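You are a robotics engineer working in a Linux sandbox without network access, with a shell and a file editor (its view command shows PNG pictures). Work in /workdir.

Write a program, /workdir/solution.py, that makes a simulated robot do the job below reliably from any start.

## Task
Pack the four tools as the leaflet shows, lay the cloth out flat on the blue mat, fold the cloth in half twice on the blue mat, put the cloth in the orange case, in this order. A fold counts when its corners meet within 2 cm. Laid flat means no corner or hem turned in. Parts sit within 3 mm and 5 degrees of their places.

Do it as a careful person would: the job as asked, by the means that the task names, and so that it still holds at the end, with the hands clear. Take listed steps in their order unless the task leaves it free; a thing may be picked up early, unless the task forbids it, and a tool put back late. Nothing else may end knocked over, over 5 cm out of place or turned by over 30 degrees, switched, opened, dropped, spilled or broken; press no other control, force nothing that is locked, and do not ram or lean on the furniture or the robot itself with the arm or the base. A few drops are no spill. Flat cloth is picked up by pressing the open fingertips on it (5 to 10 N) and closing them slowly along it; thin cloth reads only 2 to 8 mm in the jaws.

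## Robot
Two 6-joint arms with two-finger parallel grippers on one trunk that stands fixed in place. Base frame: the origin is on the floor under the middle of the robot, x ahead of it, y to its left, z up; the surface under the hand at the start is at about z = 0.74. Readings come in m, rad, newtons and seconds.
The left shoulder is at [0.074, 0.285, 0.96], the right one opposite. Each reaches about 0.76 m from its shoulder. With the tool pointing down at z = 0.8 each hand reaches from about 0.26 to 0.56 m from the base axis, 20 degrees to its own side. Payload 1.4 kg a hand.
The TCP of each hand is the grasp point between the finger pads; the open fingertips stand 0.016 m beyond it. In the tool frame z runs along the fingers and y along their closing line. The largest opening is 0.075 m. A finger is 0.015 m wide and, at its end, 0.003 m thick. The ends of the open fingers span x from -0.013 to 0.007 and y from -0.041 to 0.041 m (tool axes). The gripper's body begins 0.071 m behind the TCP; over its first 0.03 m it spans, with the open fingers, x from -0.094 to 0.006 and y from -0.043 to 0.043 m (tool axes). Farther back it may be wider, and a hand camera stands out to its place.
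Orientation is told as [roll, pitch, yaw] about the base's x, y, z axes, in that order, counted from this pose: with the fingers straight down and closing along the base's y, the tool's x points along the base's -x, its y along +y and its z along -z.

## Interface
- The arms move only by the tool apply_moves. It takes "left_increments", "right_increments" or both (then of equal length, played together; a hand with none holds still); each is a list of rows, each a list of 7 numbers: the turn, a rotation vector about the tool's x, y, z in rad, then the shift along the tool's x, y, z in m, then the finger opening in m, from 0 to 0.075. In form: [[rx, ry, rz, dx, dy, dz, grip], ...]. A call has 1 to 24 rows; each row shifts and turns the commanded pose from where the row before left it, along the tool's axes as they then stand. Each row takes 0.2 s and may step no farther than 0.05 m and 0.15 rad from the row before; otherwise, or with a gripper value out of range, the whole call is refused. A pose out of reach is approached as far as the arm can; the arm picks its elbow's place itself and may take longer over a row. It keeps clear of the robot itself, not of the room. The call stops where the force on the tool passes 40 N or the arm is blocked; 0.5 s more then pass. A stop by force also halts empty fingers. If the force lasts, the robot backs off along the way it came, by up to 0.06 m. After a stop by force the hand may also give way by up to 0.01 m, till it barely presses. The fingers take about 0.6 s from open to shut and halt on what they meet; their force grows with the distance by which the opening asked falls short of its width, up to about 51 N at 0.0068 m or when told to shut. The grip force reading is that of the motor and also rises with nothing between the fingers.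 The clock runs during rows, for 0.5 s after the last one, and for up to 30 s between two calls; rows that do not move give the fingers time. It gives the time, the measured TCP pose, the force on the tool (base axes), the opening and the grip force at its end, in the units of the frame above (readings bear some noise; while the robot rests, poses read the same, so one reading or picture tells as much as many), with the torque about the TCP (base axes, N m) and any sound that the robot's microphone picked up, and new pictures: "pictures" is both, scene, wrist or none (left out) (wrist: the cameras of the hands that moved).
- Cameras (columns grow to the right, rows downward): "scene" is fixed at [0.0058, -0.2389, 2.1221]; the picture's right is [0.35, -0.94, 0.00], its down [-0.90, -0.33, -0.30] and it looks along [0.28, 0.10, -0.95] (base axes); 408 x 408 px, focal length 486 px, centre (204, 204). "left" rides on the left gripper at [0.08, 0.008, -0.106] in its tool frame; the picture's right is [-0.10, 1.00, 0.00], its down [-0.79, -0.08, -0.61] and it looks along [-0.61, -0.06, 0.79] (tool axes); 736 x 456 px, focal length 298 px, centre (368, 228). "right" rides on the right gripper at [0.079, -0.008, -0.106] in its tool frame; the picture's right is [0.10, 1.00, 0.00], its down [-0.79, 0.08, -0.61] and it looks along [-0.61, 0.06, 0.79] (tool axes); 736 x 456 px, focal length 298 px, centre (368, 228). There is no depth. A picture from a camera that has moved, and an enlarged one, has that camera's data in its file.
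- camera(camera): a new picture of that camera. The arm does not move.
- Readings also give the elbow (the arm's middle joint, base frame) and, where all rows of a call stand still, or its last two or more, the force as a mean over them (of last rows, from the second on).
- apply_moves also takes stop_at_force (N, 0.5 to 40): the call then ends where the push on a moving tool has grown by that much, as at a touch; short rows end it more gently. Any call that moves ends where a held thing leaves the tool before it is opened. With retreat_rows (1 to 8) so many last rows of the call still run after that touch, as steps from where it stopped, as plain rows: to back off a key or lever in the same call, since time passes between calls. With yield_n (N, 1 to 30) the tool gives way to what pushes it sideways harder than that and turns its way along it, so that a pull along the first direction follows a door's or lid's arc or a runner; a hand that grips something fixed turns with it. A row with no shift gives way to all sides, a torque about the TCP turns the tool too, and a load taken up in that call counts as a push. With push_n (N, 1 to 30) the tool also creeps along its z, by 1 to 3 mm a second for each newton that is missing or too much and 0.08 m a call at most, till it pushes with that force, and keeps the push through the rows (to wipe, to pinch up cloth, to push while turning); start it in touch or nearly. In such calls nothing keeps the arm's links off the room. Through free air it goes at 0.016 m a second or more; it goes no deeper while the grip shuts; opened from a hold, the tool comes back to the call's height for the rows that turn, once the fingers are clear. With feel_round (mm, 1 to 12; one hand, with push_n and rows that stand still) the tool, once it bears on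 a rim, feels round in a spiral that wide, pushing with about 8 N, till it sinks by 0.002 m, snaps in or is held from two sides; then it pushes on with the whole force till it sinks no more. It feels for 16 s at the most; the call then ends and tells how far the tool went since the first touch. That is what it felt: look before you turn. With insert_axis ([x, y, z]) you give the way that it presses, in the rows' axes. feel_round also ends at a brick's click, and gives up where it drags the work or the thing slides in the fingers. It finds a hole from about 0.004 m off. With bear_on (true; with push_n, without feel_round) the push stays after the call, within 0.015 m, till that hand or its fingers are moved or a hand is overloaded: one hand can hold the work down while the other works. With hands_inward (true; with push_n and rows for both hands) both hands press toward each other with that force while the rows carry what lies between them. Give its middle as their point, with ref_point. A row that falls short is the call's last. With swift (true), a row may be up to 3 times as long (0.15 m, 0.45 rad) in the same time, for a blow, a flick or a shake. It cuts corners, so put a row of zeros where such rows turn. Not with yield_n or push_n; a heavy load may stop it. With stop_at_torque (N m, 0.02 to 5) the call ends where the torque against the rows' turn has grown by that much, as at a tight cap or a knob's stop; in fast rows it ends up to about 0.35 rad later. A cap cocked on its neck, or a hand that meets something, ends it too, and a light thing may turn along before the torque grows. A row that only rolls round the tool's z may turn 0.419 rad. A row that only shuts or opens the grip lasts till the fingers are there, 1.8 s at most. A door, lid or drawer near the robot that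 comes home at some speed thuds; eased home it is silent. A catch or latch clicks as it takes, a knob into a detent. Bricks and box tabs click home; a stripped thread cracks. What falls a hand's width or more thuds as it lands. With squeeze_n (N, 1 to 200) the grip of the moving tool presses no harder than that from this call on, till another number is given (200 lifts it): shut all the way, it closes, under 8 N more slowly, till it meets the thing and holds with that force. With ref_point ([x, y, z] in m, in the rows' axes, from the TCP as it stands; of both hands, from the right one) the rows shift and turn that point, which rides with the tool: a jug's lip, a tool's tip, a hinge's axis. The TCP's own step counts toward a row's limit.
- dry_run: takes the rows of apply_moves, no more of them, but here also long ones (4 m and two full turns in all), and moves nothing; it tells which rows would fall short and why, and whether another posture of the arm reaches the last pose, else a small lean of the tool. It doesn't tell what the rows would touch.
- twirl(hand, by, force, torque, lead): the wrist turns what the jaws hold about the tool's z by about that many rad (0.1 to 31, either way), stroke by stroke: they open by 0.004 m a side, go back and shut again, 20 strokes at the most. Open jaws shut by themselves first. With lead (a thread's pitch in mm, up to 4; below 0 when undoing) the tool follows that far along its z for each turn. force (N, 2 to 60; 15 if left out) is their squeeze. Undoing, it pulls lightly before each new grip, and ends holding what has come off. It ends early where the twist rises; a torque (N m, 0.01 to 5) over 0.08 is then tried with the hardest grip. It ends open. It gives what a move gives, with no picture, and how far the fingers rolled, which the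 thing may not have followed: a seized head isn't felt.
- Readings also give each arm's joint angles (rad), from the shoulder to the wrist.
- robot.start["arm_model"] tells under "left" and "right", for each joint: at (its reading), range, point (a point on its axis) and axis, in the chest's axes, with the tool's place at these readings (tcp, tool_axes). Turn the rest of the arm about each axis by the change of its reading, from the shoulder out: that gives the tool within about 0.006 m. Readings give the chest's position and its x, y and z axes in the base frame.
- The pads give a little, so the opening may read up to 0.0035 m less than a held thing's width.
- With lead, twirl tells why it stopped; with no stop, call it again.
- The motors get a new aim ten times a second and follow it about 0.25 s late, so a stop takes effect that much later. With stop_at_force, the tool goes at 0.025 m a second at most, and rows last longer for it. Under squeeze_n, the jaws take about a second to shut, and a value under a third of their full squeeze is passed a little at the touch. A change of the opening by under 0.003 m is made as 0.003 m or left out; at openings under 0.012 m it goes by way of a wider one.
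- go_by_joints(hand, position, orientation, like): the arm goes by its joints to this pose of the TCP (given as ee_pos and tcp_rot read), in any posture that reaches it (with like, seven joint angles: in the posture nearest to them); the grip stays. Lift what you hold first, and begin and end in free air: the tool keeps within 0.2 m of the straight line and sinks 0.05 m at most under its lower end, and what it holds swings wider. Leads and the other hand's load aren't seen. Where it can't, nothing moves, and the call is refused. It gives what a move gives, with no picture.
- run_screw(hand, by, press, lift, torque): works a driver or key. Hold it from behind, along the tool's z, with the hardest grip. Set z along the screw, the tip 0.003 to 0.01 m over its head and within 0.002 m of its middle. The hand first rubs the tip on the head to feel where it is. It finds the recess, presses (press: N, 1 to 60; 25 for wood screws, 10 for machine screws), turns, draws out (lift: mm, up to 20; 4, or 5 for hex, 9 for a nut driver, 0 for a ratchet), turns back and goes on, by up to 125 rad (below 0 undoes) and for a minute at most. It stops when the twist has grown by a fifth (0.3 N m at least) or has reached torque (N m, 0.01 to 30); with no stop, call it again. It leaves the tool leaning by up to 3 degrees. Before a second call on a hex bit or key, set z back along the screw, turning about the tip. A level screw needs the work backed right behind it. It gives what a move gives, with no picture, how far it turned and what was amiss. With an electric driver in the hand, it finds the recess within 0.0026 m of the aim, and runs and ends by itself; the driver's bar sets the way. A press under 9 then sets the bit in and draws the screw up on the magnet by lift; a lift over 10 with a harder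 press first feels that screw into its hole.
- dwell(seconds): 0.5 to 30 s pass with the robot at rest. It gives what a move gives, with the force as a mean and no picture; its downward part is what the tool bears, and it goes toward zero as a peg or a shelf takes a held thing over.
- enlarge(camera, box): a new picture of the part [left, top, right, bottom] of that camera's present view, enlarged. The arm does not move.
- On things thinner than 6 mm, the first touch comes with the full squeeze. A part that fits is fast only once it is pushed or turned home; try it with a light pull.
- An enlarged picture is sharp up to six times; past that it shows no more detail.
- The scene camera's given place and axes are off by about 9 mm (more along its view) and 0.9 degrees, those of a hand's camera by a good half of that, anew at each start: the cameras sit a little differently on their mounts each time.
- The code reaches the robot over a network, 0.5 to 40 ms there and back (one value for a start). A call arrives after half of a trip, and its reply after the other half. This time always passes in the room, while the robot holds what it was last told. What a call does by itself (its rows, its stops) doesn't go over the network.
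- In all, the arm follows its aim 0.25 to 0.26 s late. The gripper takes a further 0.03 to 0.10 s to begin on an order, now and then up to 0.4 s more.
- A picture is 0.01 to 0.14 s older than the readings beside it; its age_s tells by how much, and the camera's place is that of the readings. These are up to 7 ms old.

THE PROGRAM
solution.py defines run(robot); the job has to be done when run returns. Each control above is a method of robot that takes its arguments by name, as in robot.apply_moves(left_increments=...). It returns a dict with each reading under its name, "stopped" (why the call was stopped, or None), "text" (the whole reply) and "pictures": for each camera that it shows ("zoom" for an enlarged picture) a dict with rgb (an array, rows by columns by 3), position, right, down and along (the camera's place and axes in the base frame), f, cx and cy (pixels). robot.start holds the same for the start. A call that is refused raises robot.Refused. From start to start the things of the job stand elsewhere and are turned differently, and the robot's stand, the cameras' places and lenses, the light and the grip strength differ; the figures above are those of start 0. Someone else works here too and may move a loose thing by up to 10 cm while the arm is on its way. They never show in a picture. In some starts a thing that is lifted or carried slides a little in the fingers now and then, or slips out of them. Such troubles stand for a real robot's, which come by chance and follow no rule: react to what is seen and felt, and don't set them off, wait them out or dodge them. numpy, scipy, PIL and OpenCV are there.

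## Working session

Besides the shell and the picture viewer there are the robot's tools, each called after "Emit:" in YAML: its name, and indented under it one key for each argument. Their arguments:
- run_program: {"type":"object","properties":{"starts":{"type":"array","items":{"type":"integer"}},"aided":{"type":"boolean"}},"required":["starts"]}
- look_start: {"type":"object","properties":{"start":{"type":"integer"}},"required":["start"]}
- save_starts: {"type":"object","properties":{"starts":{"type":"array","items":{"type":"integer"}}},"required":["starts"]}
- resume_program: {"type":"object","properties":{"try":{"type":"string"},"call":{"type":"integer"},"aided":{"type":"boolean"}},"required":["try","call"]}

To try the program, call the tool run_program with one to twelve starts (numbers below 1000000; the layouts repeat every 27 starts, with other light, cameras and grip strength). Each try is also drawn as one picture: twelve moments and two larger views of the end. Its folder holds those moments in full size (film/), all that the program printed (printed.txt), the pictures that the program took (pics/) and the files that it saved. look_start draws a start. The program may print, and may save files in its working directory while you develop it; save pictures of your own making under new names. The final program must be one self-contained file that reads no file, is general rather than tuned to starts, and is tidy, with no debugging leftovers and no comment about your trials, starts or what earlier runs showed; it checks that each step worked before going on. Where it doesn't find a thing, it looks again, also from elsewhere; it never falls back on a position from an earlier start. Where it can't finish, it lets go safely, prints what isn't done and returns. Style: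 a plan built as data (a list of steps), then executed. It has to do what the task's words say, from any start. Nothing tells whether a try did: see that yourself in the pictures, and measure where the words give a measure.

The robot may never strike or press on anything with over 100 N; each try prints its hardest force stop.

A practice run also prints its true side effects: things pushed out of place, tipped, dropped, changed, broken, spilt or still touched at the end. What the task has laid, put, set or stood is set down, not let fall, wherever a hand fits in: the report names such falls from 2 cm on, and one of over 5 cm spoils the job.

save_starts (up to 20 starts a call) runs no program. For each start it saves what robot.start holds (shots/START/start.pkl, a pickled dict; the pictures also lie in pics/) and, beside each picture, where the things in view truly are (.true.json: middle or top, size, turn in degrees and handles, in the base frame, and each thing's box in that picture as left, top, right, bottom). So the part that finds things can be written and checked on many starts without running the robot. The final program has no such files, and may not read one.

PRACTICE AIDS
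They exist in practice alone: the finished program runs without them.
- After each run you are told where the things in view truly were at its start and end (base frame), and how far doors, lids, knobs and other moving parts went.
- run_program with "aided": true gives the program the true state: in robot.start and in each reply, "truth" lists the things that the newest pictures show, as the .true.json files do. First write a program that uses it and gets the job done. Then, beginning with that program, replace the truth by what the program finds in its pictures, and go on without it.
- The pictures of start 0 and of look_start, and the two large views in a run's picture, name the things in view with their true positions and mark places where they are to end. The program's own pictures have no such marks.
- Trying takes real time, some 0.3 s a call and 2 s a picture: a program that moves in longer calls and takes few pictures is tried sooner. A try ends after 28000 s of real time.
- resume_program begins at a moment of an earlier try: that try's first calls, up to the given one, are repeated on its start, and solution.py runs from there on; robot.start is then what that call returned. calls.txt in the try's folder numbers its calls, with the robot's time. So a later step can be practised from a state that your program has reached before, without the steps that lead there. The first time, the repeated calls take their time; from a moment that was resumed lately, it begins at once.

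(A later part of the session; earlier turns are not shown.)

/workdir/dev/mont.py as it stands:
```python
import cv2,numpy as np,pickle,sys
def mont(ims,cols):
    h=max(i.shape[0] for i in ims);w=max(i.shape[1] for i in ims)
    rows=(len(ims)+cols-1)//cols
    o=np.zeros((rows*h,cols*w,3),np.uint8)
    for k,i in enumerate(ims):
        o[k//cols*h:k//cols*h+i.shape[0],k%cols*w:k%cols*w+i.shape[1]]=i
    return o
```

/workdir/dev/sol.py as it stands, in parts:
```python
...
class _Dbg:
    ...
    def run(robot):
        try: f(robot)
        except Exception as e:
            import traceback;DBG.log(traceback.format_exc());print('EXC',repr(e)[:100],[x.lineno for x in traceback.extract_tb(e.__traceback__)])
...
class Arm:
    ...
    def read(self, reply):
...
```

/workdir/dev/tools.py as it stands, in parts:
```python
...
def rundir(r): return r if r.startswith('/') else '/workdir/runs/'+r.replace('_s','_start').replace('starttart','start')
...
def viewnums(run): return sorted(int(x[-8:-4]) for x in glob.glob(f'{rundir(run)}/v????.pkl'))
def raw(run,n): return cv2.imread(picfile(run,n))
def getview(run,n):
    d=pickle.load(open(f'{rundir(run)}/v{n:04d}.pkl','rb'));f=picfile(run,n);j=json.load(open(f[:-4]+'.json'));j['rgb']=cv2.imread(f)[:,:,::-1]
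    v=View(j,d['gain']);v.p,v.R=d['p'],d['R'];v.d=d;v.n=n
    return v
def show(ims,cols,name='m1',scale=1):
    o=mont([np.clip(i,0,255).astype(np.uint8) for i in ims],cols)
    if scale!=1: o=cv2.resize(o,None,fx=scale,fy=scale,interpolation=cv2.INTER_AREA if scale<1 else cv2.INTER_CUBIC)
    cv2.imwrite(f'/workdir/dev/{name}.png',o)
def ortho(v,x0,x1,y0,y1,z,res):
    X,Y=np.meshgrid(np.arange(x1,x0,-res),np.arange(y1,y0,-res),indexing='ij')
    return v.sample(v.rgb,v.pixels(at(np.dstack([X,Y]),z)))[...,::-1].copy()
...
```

Emit:
run_program:
  starts: [2,3,9,16,21,23]
  aided: true

```text
start 2: the program ran to its end; ended at 128 s after 75 calls; force stops 0; side effects: none; picture: runs/012_start2/film.png
truly, at the start (base frame, m): screen spray middle [0.632, -0.193, 0.793], turned 69.0 degrees; module puller middle [0.444, -0.443, 0.772], turned 116.0 degrees; dusting brush middle [0.7, -0.346, 0.785], turned -54.0 degrees; pocket torch middle [0.633, -0.304, 0.782], turned 54.0 degrees; cloth middle [0.461, 0.434, 0.763], its own corners [[0.353, 0.464, 0.741], [0.417, 0.401, 0.74], [0.546, 0.362, 0.741], [0.45, 0.505, 0.741]], 22% lying open; blue mat top [0.41, 0.06, 0.742], turned -90.0 degrees; orange case top [0.338, -0.275, 0.744], turned -90.0 degrees; service case middle [0.375, -0.275, 0.758], turned -90.0 degrees; brush holder middle [0.57, -0.245, 0.749], turned -90.0 degrees
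truly, at the end (base frame, m): screen spray middle [0.632, -0.193, 0.793], turned 69.0 degrees; module puller middle [0.444, -0.443, 0.772], turned 116.0 degrees; dusting brush middle [0.7, -0.346, 0.785], turned -54.0 degrees; pocket torch middle [0.633, -0.304, 0.782], turned 54.0 degrees; cloth middle [0.364, 0.07, 0.745], its own corners [[0.28, 0.202, 0.756], [0.472, 0.237, 0.743], [0.538, -0.064, 0.743], [0.311, -0.085, 0.744]], 79% lying open; blue mat top [0.41, 0.06, 0.742], turned -90.0 degrees; orange case top [0.338, -0.275, 0.744], turned -90.0 degrees; scrap tray middle [0.43, 0.645, 0.755], turned -90.0 degrees; service case middle [0.375, -0.275, 0.758], turned -90.0 degrees; brush holder middle [0.57, -0.245, 0.749], turned -90.0 degrees

start 3: the program ran to its end; ended at 137 s after 83 calls; force stops 0; side effects: none; picture: runs/012_start3/film.png
truly, at the start (base frame, m): screen spray middle [0.679, -0.375, 0.793], turned 37.0 degrees; module puller middle [0.414, -0.425, 0.772], turned -51.0 degrees; dusting brush middle [0.527, -0.386, 0.785], turned 127.0 degrees; pocket torch middle [0.65, -0.131, 0.782], turned -123.0 degrees; cloth middle [0.403, 0.462, 0.76], its own corners [[0.29, 0.493, 0.741], [0.358, 0.43, 0.741], [0.481, 0.432, 0.741], [0.425, 0.594, 0.751]], 25% lying open; blue mat top [0.36, 0.11, 0.742], turned -90.0 degrees; orange case top [0.288, -0.225, 0.744], turned -90.0 degrees; service case middle [0.325, -0.225, 0.758], turned -90.0 degrees; brush holder middle [0.52, -0.195, 0.749], turned -90.0 degrees
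truly, at the end (base frame, m): screen spray middle [0.679, -0.375, 0.793], turned 37.0 degrees; module puller middle [0.414, -0.425, 0.772], turned -51.0 degrees; dusting brush middle [0.527, -0.386, 0.785], turned 127.0 degrees; cloth middle [0.324, 0.12, 0.748], its own corners [[0.281, 0.244, 0.759], [0.308, -0.021, 0.749], [0.497, 0.012, 0.746], [0.345, 0.149, 0.743]], 57% lying open; blue mat top [0.36, 0.11, 0.742], turned -90.0 degrees; orange case top [0.288, -0.225, 0.744], turned -90.0 degrees; brush holder middle [0.52, -0.195, 0.749], turned -90.0 degrees; service case middle [0.325, -0.225, 0.758], turned -90.0 degrees; case leaflet middle [0.704, 0.135, 0.873], turned -89.0 degrees; scrap tray middle [0.38, 0.695, 0.755], turned -90.0 degrees

start 9: the program ran to its end; ended at 116 s after 68 calls; force stops 0; side effects: none; picture: runs/012_start9/film.png
truly, at the start (base frame, m): screen spray middle [0.583, -0.278, 0.793], turned 96.0 degrees; module puller middle [0.432, -0.398, 0.772], turned -124.0 degrees; dusting brush middle [0.714, -0.212, 0.785], turned -136.0 degrees; pocket torch middle [0.6, -0.183, 0.782], turned 84.0 degrees; cloth middle [0.366, 0.474, 0.759], its own corners [[0.238, 0.457, 0.745], [0.308, 0.434, 0.741], [0.449, 0.408, 0.741], [0.386, 0.531, 0.763]], 28% lying open; blue mat top [0.36, 0.11, 0.742], turned -90.0 degrees; orange case top [0.288, -0.225, 0.744], turned -90.0 degrees; service case middle [0.325, -0.225, 0.758], turned -90.0 degrees; brush holder middle [0.52, -0.195, 0.749], turned -90.0 degrees; case leaflet middle [0.701, 0.152, 0.873], turned -91.0 degrees
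truly, at the end (base frame, m): screen spray middle [0.583, -0.278, 0.793], turned 96.0 degrees; module puller middle [0.432, -0.398, 0.772], turned -124.0 degrees; dusting brush middle [0.714, -0.212, 0.785], turned -136.0 degrees; pocket torch middle [0.6, -0.183, 0.782], turned 84.0 degrees; cloth middle [0.283, 0.045, 0.752], its own corners [[0.408, -0.027, 0.749], [0.374, 0.007, 0.755], [0.18, 0.152, 0.743], [0.251, 0.006, 0.748]], 31% lying open; blue mat top [0.36, 0.11, 0.742], turned -90.0 degrees; service case middle [0.325, -0.225, 0.758], turned -90.0 degrees; brush holder middle [0.52, -0.195, 0.749], turned -90.0 degrees; case leaflet middle [0.701, 0.152, 0.873], turned -91.0 degrees

start 16: the program ran to its end; ended at 128 s after 75 calls; force stops 0; side effects: none; picture: runs/012_start16/film.png
truly, at the start (base frame, m): screen spray middle [0.737, -0.293, 0.793], turned 53.0 degrees; module puller middle [0.635, -0.436, 0.772], turned -113.0 degrees; dusting brush middle [0.446, -0.508, 0.785], turned 60.0 degrees; pocket torch middle [0.631, -0.22, 0.782], turned 152.0 degrees; cloth middle [0.391, 0.344, 0.758], its own corners [[0.288, 0.414, 0.746], [0.319, 0.346, 0.742], [0.405, 0.233, 0.744], [0.478, 0.361, 0.78]], 26% lying open; blue mat top [0.41, 0.01, 0.742], turned -90.0 degrees; orange case top [0.338, -0.325, 0.744], turned -90.0 degrees; service case middle [0.375, -0.325, 0.758], turned -90.0 degrees; brush holder middle [0.57, -0.295, 0.749], turned -90.0 degrees
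truly, at the end (base frame, m): screen spray middle [0.737, -0.293, 0.793], turned 53.0 degrees; module puller middle [0.635, -0.436, 0.772], turned -113.0 degrees; dusting brush middle [0.446, -0.508, 0.785], turned 60.0 degrees; pocket torch middle [0.631, -0.22, 0.782], turned 152.0 degrees; cloth middle [0.325, 0.017, 0.75], its own corners [[0.516, -0.056, 0.743], [0.323, -0.114, 0.755], [0.276, 0.128, 0.781], [0.31, 0.059, 0.743]], 47% lying open; blue mat top [0.41, 0.01, 0.742], turned -90.0 degrees; scrap tray middle [0.43, 0.595, 0.755], turned -90.0 degrees; brush holder middle [0.57, -0.295, 0.749], turned -90.0 degrees; service case middle [0.375, -0.325, 0.758], turned -90.0 degrees; case leaflet middle [0.766, -0.038, 0.873], turned -91.0 degrees

start 21: the program ran to its end; ended at 110 s after 75 calls; force stops 0; side effects: none; picture: runs/012_start21/film.png
truly, at the start (base frame, m): screen spray middle [0.677, -0.191, 0.793], turned -82.0 degrees; module puller middle [0.771, -0.362, 0.772], turned -9.0 degrees; dusting brush middle [0.511, -0.464, 0.785], turned 25.0 degrees; pocket torch middle [0.724, -0.267, 0.782], turned -36.0 degrees; cloth middle [0.405, 0.409, 0.759], its own corners [[0.278, 0.442, 0.745], [0.349, 0.39, 0.741], [0.469, 0.353, 0.741], [0.425, 0.484, 0.752]], 26% lying open; blue mat top [0.46, 0.06, 0.742], turned -90.0 degrees; orange case top [0.388, -0.275, 0.744], turned -90.0 degrees; service case middle [0.425, -0.275, 0.758], turned -90.0 degrees; brush holder middle [0.62, -0.245, 0.749], turned -90.0 degrees
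truly, at the end (base frame, m): screen spray middle [0.677, -0.191, 0.793], turned -82.0 degrees; module puller middle [0.771, -0.362, 0.772], turned -9.0 degrees; dusting brush middle [0.511, -0.464, 0.785], turned 25.0 degrees; pocket torch middle [0.724, -0.267, 0.782], turned -36.0 degrees; cloth middle [0.421, 0.069, 0.744], its own corners [[0.342, 0.193, 0.743], [0.556, 0.229, 0.743], [0.585, -0.075, 0.751], [0.365, -0.08, 0.744]], 83% lying open; blue mat top [0.46, 0.06, 0.742], turned -90.0 degrees; orange case top [0.388, -0.275, 0.744], turned -90.0 degrees; service case middle [0.425, -0.275, 0.758], turned -90.0 degrees; scrap tray middle [0.48, 0.645, 0.755], turned -90.0 degrees; brush holder middle [0.62, -0.245, 0.749], turned -90.0 degrees

start 23: the program ran to its end; ended at 126 s after 82 calls; force stops 0; side effects: none; picture: runs/012_start23/film.png
truly, at the start (base frame, m): screen spray middle [0.633, -0.362, 0.793], turned 127.0 degrees; module puller middle [0.416, -0.48, 0.772], turned -17.0 degrees; dusting brush middle [0.629, -0.458, 0.785], turned 120.0 degrees; pocket torch middle [0.555, -0.366, 0.782], turned 77.0 degrees; cloth middle [0.424, 0.349, 0.757], its own corners [[0.296, 0.376, 0.742], [0.36, 0.335, 0.741], [0.488, 0.299, 0.741], [0.553, 0.45, 0.741]], 32% lying open; blue mat top [0.36, 0.01, 0.742], turned -90.0 degrees; orange case top [0.288, -0.325, 0.744], turned -90.0 degrees; service case middle [0.325, -0.325, 0.758], turned -90.0 degrees; brush holder middle [0.52, -0.295, 0.749], turned -90.0 degrees
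truly, at the end (base frame, m): screen spray middle [0.633, -0.362, 0.793], turned 127.0 degrees; module puller middle [0.416, -0.48, 0.772], turned -17.0 degrees; dusting brush middle [0.629, -0.458, 0.785], turned 120.0 degrees; pocket torch middle [0.555, -0.366, 0.782], turned 77.0 degrees; cloth middle [0.323, -0.009, 0.75], its own corners [[0.283, -0.132, 0.75], [0.5, -0.094, 0.743], [0.312, -0.046, 0.743], [0.302, 0.107, 0.765]], 48% lying open; blue mat top [0.36, 0.01, 0.742], turned -90.0 degrees; scrap tray middle [0.38, 0.595, 0.755], turned -90.0 degrees; service case middle [0.325, -0.325, 0.758], turned -90.0 degrees; brush holder middle [0.52, -0.295, 0.749], turned -90.0 degrees
```

```bash
cd /workdir/runs; for s in 2 3 9 16 21 23; do echo == $s; grep -E "corner|pressed|shut|\] lifted|!!|second|stretched|dragged|laid|checkp" 012_start$s/dbg.txt | sed 's/stopped in row//; s/the commanded.*//; s/\[\([0-9]*\) [0-9]*s [0-9]*r\]/\1/; s/, / /g; s/  */ /g; s/0\././g' | cut -c1-150; done | grep -v checkp; tail -qn1 012*/dbg.txt
```

```text
== 2
5 corner 0
8 pressed (.022 .036 8) [ 1.7 -.9 1.8] [-2.22 -.73 6.23] [ .75 -.66 . ]
10 shut [12.8 7.9 1.2] [-2.65 .32 8.99] .003
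11 lifted .0022 [.364 .448 .775]
19 dragged cloth [[.358 .379 .744] [.348 .222 .742] [.296 -.045 .766] [.382 .16 .743]] .31 .775 [.22 .157 .273 .223]
26 pressed (.022 .036 8) [ 3.1 -2.3 2.6] [ .25 -1.4 4.86] [-.39 .91 .16]
28 shut [1.9 1. 2.3] [-.3 -2.47 7.79] .0019
29 lifted .0019 [.293 .027 .775]
33 stretched cloth [[.588 .202 1.02] [.555 .022 .841] [.598 -.133 1.07] [.599 .023 .821]] .22 1.07 [.268 .256 .28 .294]
39 laid cloth [[.283 .198 .748] [.355 .029 .743] [.33 -.13 .772] [.417 .048 .746]] .39 .773 [.201 .184 .164 .2 ]
45 second 3
48 pressed (.022 .036 8) [ 1.3 -.9 1.5] [-2.58 -3.79 1.8 ] [-1. -.08 . ]
50 shut [1.5 1.3 .9] [-2.57 -3.5 4.47] .0007
51 lifted .0004 [.392 .042 .762]
55 pressed (.028 .046 10) [ 1.6 -2.1 .9] [2.04 .19 1.25] [-1. -.08 . ]
57 !! STOP 7 (right hand): the held thing left the tool; 
57 shut [ 1.1 -1.7 3.1] [-.17 -1.28 1.04] .0052
58 lifted .0019 [.39 .045 .785]
62 stretched cloth [[.629 .188 1.08] [.575 .198 .801] [.666 -.084 .811] [.61 -.066 1.107]] .15 1.107 [.256 .284 .296 .302]
68 laid cloth [[.296 .177 .751] [.472 .237 .743] [.538 -.064 .743] [.307 -.064 .776]] .77 .776 [.243 .186 .308 .233]
== 3
5 corner 0
9 pressed (.022 .036 8) [.9 2.6 1.5] [-1.76 -.69 4.67] [ .9 -.44 . ]
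11 shut [2.6 3.9 1.6] [-2.53 -.51 7.71] .0022
12 lifted .0022 [.306 .481 .78 ]
20 dragged cloth [[.355 .437 .767] [.309 .175 .762] [.338 .111 .743] [.278 .181 .747]] .28 .798 [.268 .266 .073 .092]
27 pressed (.022 .036 8) [-2.8 1.5 6.9] [-1.98 -2.2 3.19] [-.67 .44 .6 ]
29 shut [-5. 24.5 6.5] [-.33 -3.13 7.63] .0019
30 lifted .0019 [.276 .148 .763]
34 stretched cloth [[.572 .241 1.035] [.611 .083 .825] [.557 -.074 1.059] [.605 .03 .901]] .27 1.068 [.252 .266 .287 .195]
40 laid cloth [[.291 .243 .761] [.449 .108 .743] [.306 -.091 .791] [.385 .041 .745]] .49 .795 [.223 .209 .25 .161]
46 second 1
49 pressed (.022 .036 8) [-11.8 -4.9 5.5] [-1.22 -1.6 -1.89] [-.91 -.27 -.31]
51 shut [-11.1 5.2 4.3] [-3.74 -3.18 -2.93] .0
52 lifted .0 [.423 .094 .764]
56 pressed (.028 .046 10) [-.3 -8.5 4.1] [-2.05 -2.47 -.73] [-.93 -.28 -.24]
58 shut [ 4.7 -.1 3. ] [-3.87 -3.7 -.09] .0
59 lifted .0 [.421 .097 .763]
63 pressed (.035 .06 10) [ .1 -1. 4. ] [ .88 -.44 -.76] [-.93 -.28 -.24]
65 shut [-.6 7.4 2.5] [-2.05 -1.31 -1.77] .0016
66 lifted .0016 [.411 .095 .762]
70 stretched cloth [[.572 .237 1.092] [.583 -.013 1.071] [.545 -.015 .792] [.515 .143 .836]] .17 1.092 [.279 .251 .282 .167]
76 !! right hand out of reach approached as far as the arm can: row 3 (row 3: the arm would meet the robot's body; short by .007 m and .0 rad)
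76 laid cloth [[.284 .233 .766] [.304 -.025 .752] [.497 .012 .746] [.345 .149 .743]] .56 .778 [.106 .259 .197 .205]
77 !! right hand out of reach approached as far as the arm can: row 1 (row 1: the arm can't take that pose from this posture; short by .0 m and .07 ra
== 9
5 corner 2
8 pressed (.022 .036 8) [ 3.2 -1. 2.2] [-.64 -.11 4.04] [-.86 .52 . ]
10 shut [ 2.2 -1.9 1.8] [-1.09 -1. 8.23] .0012
11 lifted .0012 [.43 .418 .768]
19 dragged cloth [[.465 .087 .748] [.325 .147 .743] [.375 .421 .796] [.4 .24 .754]] .31 .796 [.166 .152 .284 .187]
26 pressed (.022 .036 8) [4.4 7.9 6.1] [ 2.29 -.7 1.96] [-.32 .83 .46]
28 shut [-.1 21.6 7. ] [ 3.1 -2.37 7.06] .0023
29 lifted .0021 [.432 .15 .764]
33 stretched cloth [[.599 -.087 1.05] [.559 .04 .784] [.523 .22 1.025] [.54 .033 1.006]] .17 1.05 [.141 .297 .303 .189]
39 laid cloth [[.341 -.087 .775] [.466 .057 .751] [.311 .182 .753] [.264 .034 .759]] .41 .775 [.144 .192 .199 .155]
45 second 3
48 pressed (.022 .036 8) [-6.2 -. 3.9] [ .73 1.27 -3.9 ] [-.46 .87 .16]
50 shut [-4.2 2.5 3.4] [ 1.01 2.8 -6.78] .0062
51 lifted .0032 [.286 .039 .773]
55 stretched cloth [[.638 .005 .956] [.591 -.004 .926] [.57 .145 1.073] [.539 .016 1.069]] .16 1.109 [.151 .056 .21 .133]
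61 laid cloth [[.414 -.029 .743] [.372 .003 .753] [.288 .155 .761] [.267 .021 .76]] .24 .783 [.156 .054 .174 .136]
== 16
5 corner 2
8 pressed (.022 .036 8) [1. 1.3 1.8] [-.56 .01 4.3 ] [-.83 .56 . ]
10 shut [5. 4.5 1.5] [-.2 .24 9.16] .0028
11 lifted .0028 [.381 .243 .773]
19 dragged cloth [[.381 -.035 .743] [.319 .141 .743] [.363 .368 .745] [.366 .126 .757]] .34 .774 [.162 .187 .231 .242]
26 pressed (.022 .036 8) [1.5 1.7 1.1] [-1.26 -2.55 2.38] [-.4 .91 .08]
28 shut [7.7 9. 3.5] [-1.44 -3.7 7.25] .0018
29 lifted .0018 [.343 .02 .77 ]
33 stretched cloth [[.619 -.16 1.033] [.573 .008 .791] [.582 .168 1.019] [.571 -.019 .868]] .16 1.035 [.222 .298 .279 .241]
39 laid cloth [[.312 -.173 .77] [.445 .015 .759] [.291 .161 .748] [.377 -.019 .746]] .44 .77 [.169 .231 .212 .199]
45 second 1
48 pressed (.022 .036 8) [-6.6 -2.5 1.1] [-4.53 -2.46 2.7 ] [-.99 -.1 . ]
50 shut [-5.7 1.6 .3] [-3.92 -1.78 3.88] .0
51 lifted .0 [.419 .01 .765]
55 pressed (.028 .046 10) [-1.5 -4.6 .4] [1.66 .06 1.72] [-.99 -.1 . ]
57 shut [-.2 -.4 -.2] [.7 .21 2.99] .002
58 lifted .002 [.416 .011 .76 ]
62 stretched cloth [[.661 -.109 .792] [.634 -.11 1.078] [.623 .138 1.076] [.577 .055 .869]] .14 1.079 [.2 .287 .248 .228]
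68 laid cloth [[.516 -.056 .743] [.328 -.117 .748] [.301 .13 .752] [.31 .059 .743]] .46 .774 [.236 .198 .249 .072]
== 21
5 corner 0
8 pressed (.022 .036 8) [1.5 1. .6] [-1.7 -1.41 5.4 ] [ .82 -.57 . ]
10 shut [2.7 1.6 .5] [-2.43 -1.43 8.09] .0016
11 lifted .0016 [.297 .44 .78 ]
19 dragged cloth [[.417 .384 .767] [.435 .223 .743] [.362 -.026 .743] [.409 .205 .745]] .27 .792 [.181 .164 .259 .236]
26 pressed (.022 .036 8) [1.8 .9 2.1] [ . -.29 2.31] [-.54 .84 .08]
28 shut [2. 3.6 1.8] [ . -1.58 6.48] .0092
29 lifted .0089 [.34 .028 .766]
33 stretched cloth [[.579 .206 1.036] [.548 .03 .803] [.611 -.11 1.038] [.606 .02 .853]] .19 1.051 [.262 .294 .281 .226]
39 laid cloth [[.29 .207 .763] [.417 .036 .743] [.329 -.122 .753] [.417 .047 .744]] .39 .787 [.205 .214 .181 .191]
45 second 3
48 pressed (.022 .036 8) [ .6 -.9 1.5] [-2.3 -2.08 2.45] [-.98 -.21 . ]
50 shut [.8 1.9 .9] [-2.61 -1.38 3.41] .0
51 lifted .0 [.393 .036 .762]
55 pressed (.028 .046 10) [ .3 -3.5 1.1] [ .73 -.67 .5 ] [-.93 -.36 . ]
57 !! STOP 3 (right hand): the held thing left the tool; 
57 shut [-.1 -2.3 2.6] [1.38 .47 1.5 ] .0267
58 lifted .0019 [.39 .034 .785]
62 stretched cloth [[.663 .184 1.103] [.66 .185 .793] [.701 -.062 .798] [.658 -.064 1.104]] .12 1.104 [.248 .31 .25 .309]
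68 laid cloth [[.352 .182 .766] [.556 .229 .743] [.585 -.075 .751] [.355 -.061 .765]] .81 .79 [.243 .211 .305 .231]
== 23
5 corner 3
8 pressed (.022 .036 8) [.7 1. 2.4] [-4.26 -2.12 2.55] [-.68 -.73 -.08]
10 shut [2.2 1.4 2.2] [-4.48 -2.17 6.76] .0
11 lifted .0 [.536 .436 .76 ]
15 pressed (.028 .046 10) [2.7 2.7 1.9] [-.33 .37 1.21] [-.78 -.62 -.08]
17 shut [2.6 3.7 1.8] [-1.36 .24 1.92] .0
18 lifted .0 [.532 .435 .76 ]
22 pressed (.035 .06 10) [-1.3 -1. 1.7] [-2.28 -.18 2.1 ] [-.78 -.62 -.08]
24 !! STOP 5 (left hand): the held thing left the tool; 
24 shut [ 3.9 -7.8 3.2] [ .61 -.72 2.29] .0228
25 lifted .0015 [.524 .425 .783]
33 dragged cloth [[.328 .183 .743] [.363 -.013 .743] [.441 .092 .748] [.373 .383 .768]] .41 .774 [.207 .199 .131 .3 ]
40 pressed (.022 .036 8) [-1.9 .4 3.4] [-1.25 -2.28 5.29] [-.46 .87 .16]
42 shut [5.2 8.7 3. ] [-.72 -3.52 9.03] .003
43 lifted .0011 [.308 .024 .772]
47 stretched cloth [[.556 .042 .801] [.58 -.173 1.023] [.617 -.087 .9] [.584 .17 1.042]] .27 1.042 [.274 .31 .155 .295]
53 laid cloth [[.456 .062 .752] [.314 -.158 .765] [.388 -.085 .745] [.307 .178 .759]] .49 .771 [.189 .262 .106 .276]
59 second 0
62 pressed (.022 .036 8) [-8.1 -4.8 3.5] [-3.38 -1.76 -.5 ] [-.98 -.1 -.16]
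64 shut [-6.5 .5 2.8] [-3.11 -1.07 .27] .0027
65 lifted .0019 [.427 .056 .764]
69 stretched cloth [[.584 -.101 1.034] [.49 -.095 .773] [.492 -.097 .92] [.578 .123 1.103]] .16 1.103 [.234 .277 .147 .299]
75 laid cloth [[.286 -.102 .744] [.5 -.094 .743] [.312 -.046 .743] [.302 .122 .764]] .46 .779 [.225 .214 .194 .17 ]
[75 128s 434r] checkpoint 75
[75 128s 424r] checkpoint 75
[75 110s 350r] checkpoint 75
[82 126s 378r] checkpoint 82
[83 137s 468r] checkpoint 83
[68 116s 487r] checkpoint 68
```

```bash
cd /workdir/dev; cat >> tools.py <<'E'
def checkpoints(run): return sorted(int(x[-8:-4]) for x in glob.glob(f'{rundir(run)}/state????.pkl'))
def topview(run,n,c=None,half=0.26,res=0.0013,z=0.745):
    v=getview(run,n);t=v.d['truth'].get('cloth');c=v.d['mat'] if c is None else c
    im=np.ascontiguousarray(ortho(v,c[0]-half,c[0]+half,c[1]-half,c[1]+half,z,res))
    if t:
        for k,p in enumerate(t['own_corners']): u=(int((c[1]+half-p[1])/res),int((c[0]+half-p[0])/res));cv2.circle(im,u,2,(0,0,255),-1);cv2.putText(im,str(k),u,0,0.5,(0,0,255),1)
    cv2.putText(im,f'{run[-7:]} {n}',(2,14),0,0.5,(255,255,255),1);return im
E
python -c "
from tools import *
ims=[]
for s in (2,3,9,16,21,23):
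    r=f'012_start{s}';ns=viewnums(r)
    for c in checkpoints(r):
        n=[x for x in ns if x<=c][-2];t=getview(r,n).d['truth']['cloth'];ims.append(topview(r,n,t['centre'],0.24,0.0016))
ims=[ims[3*i+j] for j in range(3) for i in range(6)]
show(ims,6,'m1')
"
```

```text
(no output)
```

View /workdir/dev/m1.png

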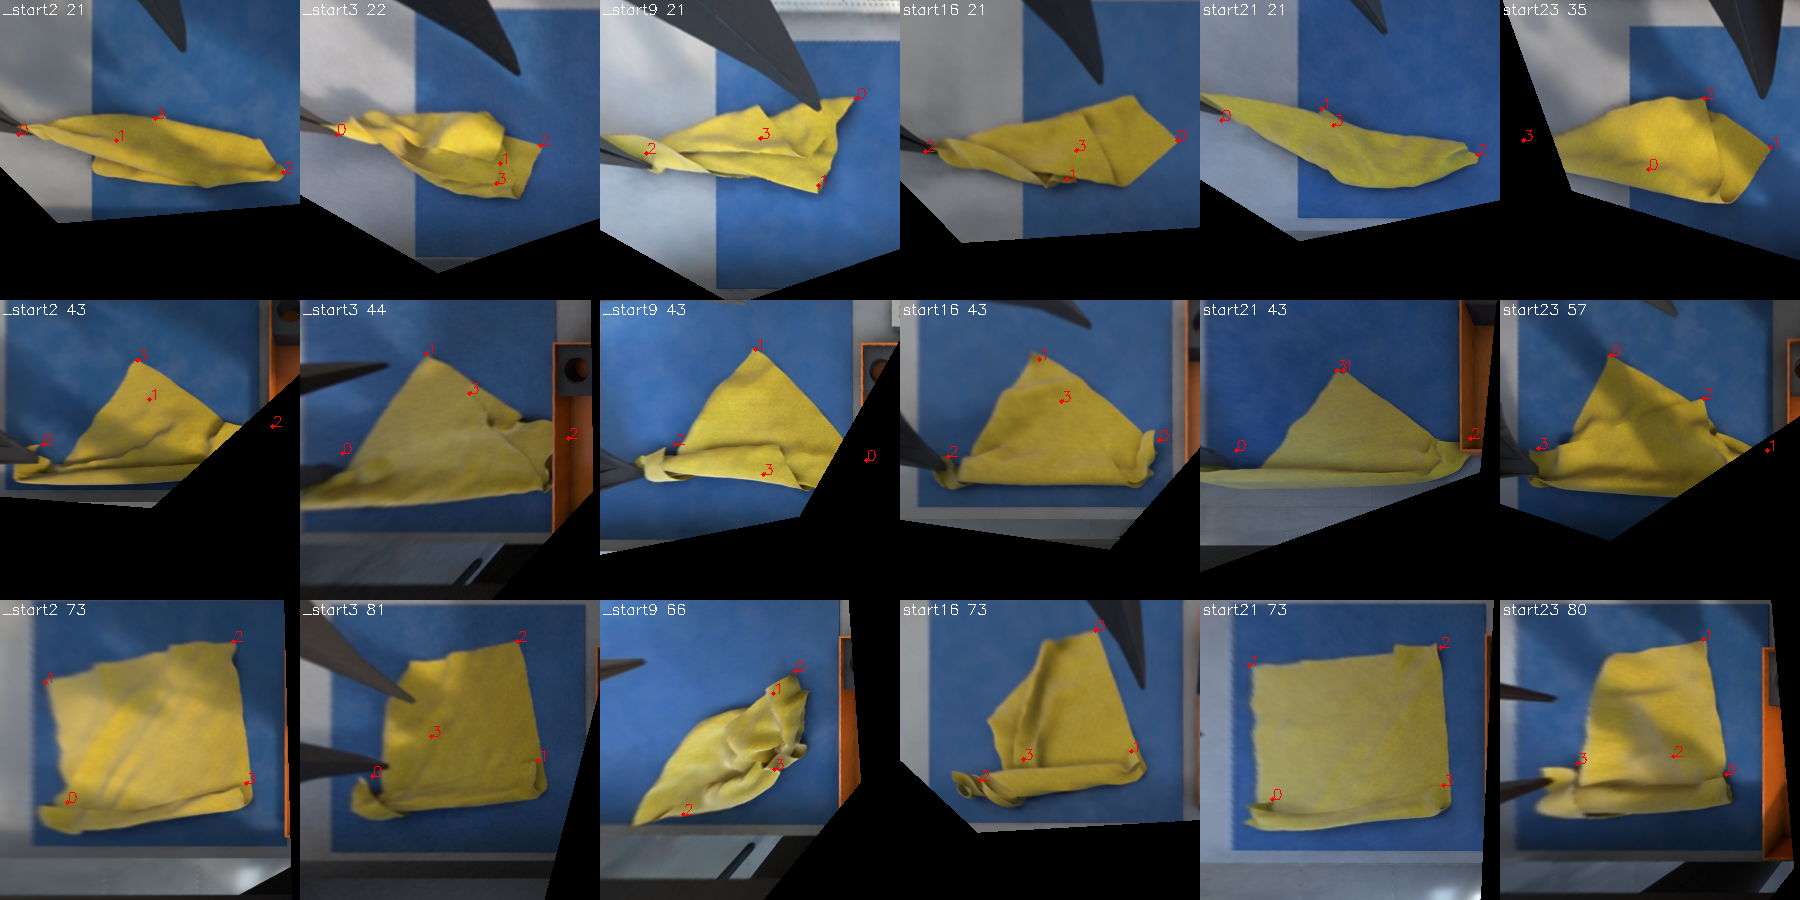

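```bash
cd /workdir/dev; python -c "
from tools import *
ims=[]
for s,ns in ((2,(49,52,56,59)),(21,(49,52,56,59)),(23,(9,12,16,19)),(16,(49,52,56,59))):
    r=f'012_start{s}'
    ims+=[cv2.resize(raw(r,n)[70:290,220:520],None,fx=1.4,fy=1.4,interpolation=cv2.INTER_CUBIC) for n in ns]
show(ims,4,'m1')
"
```

```text
(no output)
```

View /workdir/dev/m1.png

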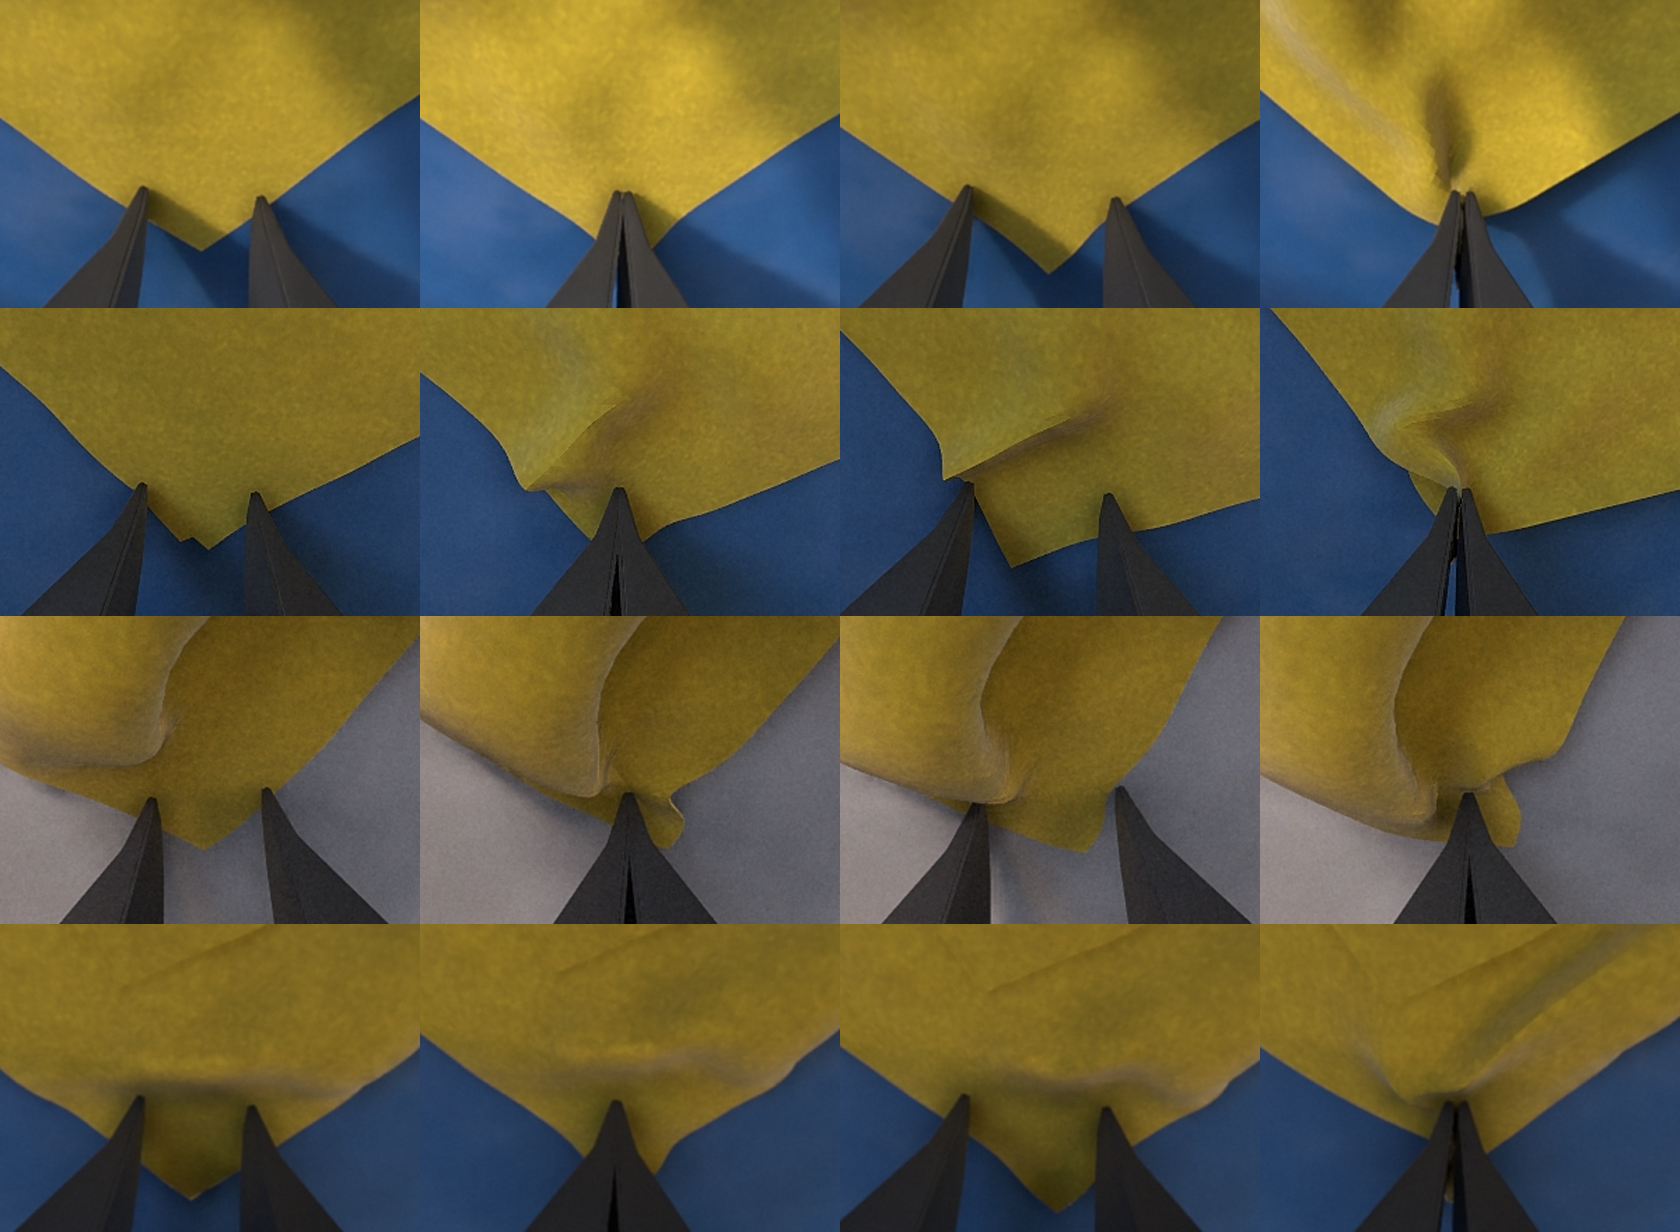

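```bash
cd /workdir/dev; python -c "
from tools import *
for s in (2,3,9,16,21,23):
    r=f'012_start{s}';L=open(rundir(r)+'/dbg.txt').read().splitlines()
    P=[int(l[1:].split()[0])+1 for l in L if 'pressed' in l];O=[l.split('lifted')[1].split()[0] for l in L if '] lifted' in l]
    for n,o in zip(P,O):
        d=getview(r,n).d;p,R=d['pose'];w=d['opening']
        tips=[p+R@[x,y*w/2,0.016] for y in(-1,1) for x in(-0.007,0.008)]
        print(s,n,d['hand'],'w',w,'bank',round(np.degrees(R[2,1]),1),'tilt',round(np.degrees(R[2,0]),1),np.round((np.array(tips)[:,2]-0.742)*1000,1),'->',o)
"
```

```text
2 9 left w 0.0359 bank 0.0 tilt 0.4 [-0.3 -0.2 -0.3 -0.2] -> 0.0022
2 27 right w 0.0363 bank 0.4 tilt 9.2 [1.4 3.8 1.6 4. ] -> 0.0019
2 49 right w 0.0359 bank -0.8 tilt -0.5 [1.8 1.6 1.3 1.2] -> 0.0004
2 56 right w 0.0459 bank -0.3 tilt 0.2 [1.  1.1 0.7 0.8] -> 0.0019
3 10 left w 0.0359 bank -0.3 tilt 0.1 [-0.4 -0.4 -0.6 -0.6] -> 0.0022
3 28 right w 0.0359 bank 1.5 tilt 35.4 [ 2.4 11.6  3.3 12.6] -> 0.0019
3 50 right w 0.0354 bank -3.4 tilt -16.9 [8.5 4.1 6.4 2. ] -> 0.0
3 57 right w 0.0456 bank -1.6 tilt -13.2 [6.3 2.8 5.  1.5] -> 0.0
3 64 right w 0.0602 bank -1.6 tilt -12.3 [6.3 3.  4.6 1.4] -> 0.0016
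9 9 left w 0.0361 bank 0.3 tilt -0.5 [0.2 0.  0.4 0.3] -> 0.0012
9 27 right w 0.0361 bank 0.9 tilt 27.4 [ 2.6  9.8  3.2 10.4] -> 0.0021
9 49 right w 0.0357 bank -1.3 tilt 7.9 [3.3 5.3 2.5 4.6] -> 0.0032
16 9 left w 0.0358 bank 0.5 tilt -0.2 [-0.3 -0.4 -0.1 -0.1] -> 0.0028
16 27 right w 0.0358 bank 0.2 tilt 5.0 [0.4 1.7 0.6 1.9] -> 0.0018
16 49 right w 0.0356 bank -1.4 tilt 0.8 [1.4 1.6 0.5 0.8] -> 0.0
16 56 right w 0.046 bank -0.9 tilt 0.2 [0.8 0.8 0.1 0.1] -> 0.002
21 9 left w 0.0359 bank -0.1 tilt 0.2 [-1.4 -1.4 -1.4 -1.4] -> 0.0016
21 27 right w 0.0359 bank 0.3 tilt 4.8 [1.4 2.7 1.6 2.8] -> 0.0089
21 49 right w 0.0362 bank -0.8 tilt -0.6 [1.8 1.6 1.3 1.1] -> 0.0
21 56 right w 0.0456 bank -0.4 tilt 0.1 [1.2 1.2 0.9 1. ] -> 0.0019
23 9 left w 0.0361 bank -0.4 tilt -4.6 [ 1.1 -0.1  0.8 -0.4] -> 0.0
23 16 left w 0.0456 bank 0.0 tilt -5.1 [ 0.6 -0.8  0.6 -0.8] -> 0.0
23 23 left w 0.0597 bank 0.0 tilt -4.4 [ 0.2 -1.   0.2 -0.9] -> 0.0015
23 41 right w 0.0357 bank -0.2 tilt 9.7 [2.2 4.8 2.1 4.7] -> 0.0011
23 63 right w 0.0357 bank -1.3 tilt -8.2 [4.9 2.7 4.  1.9] -> 0.0019
```

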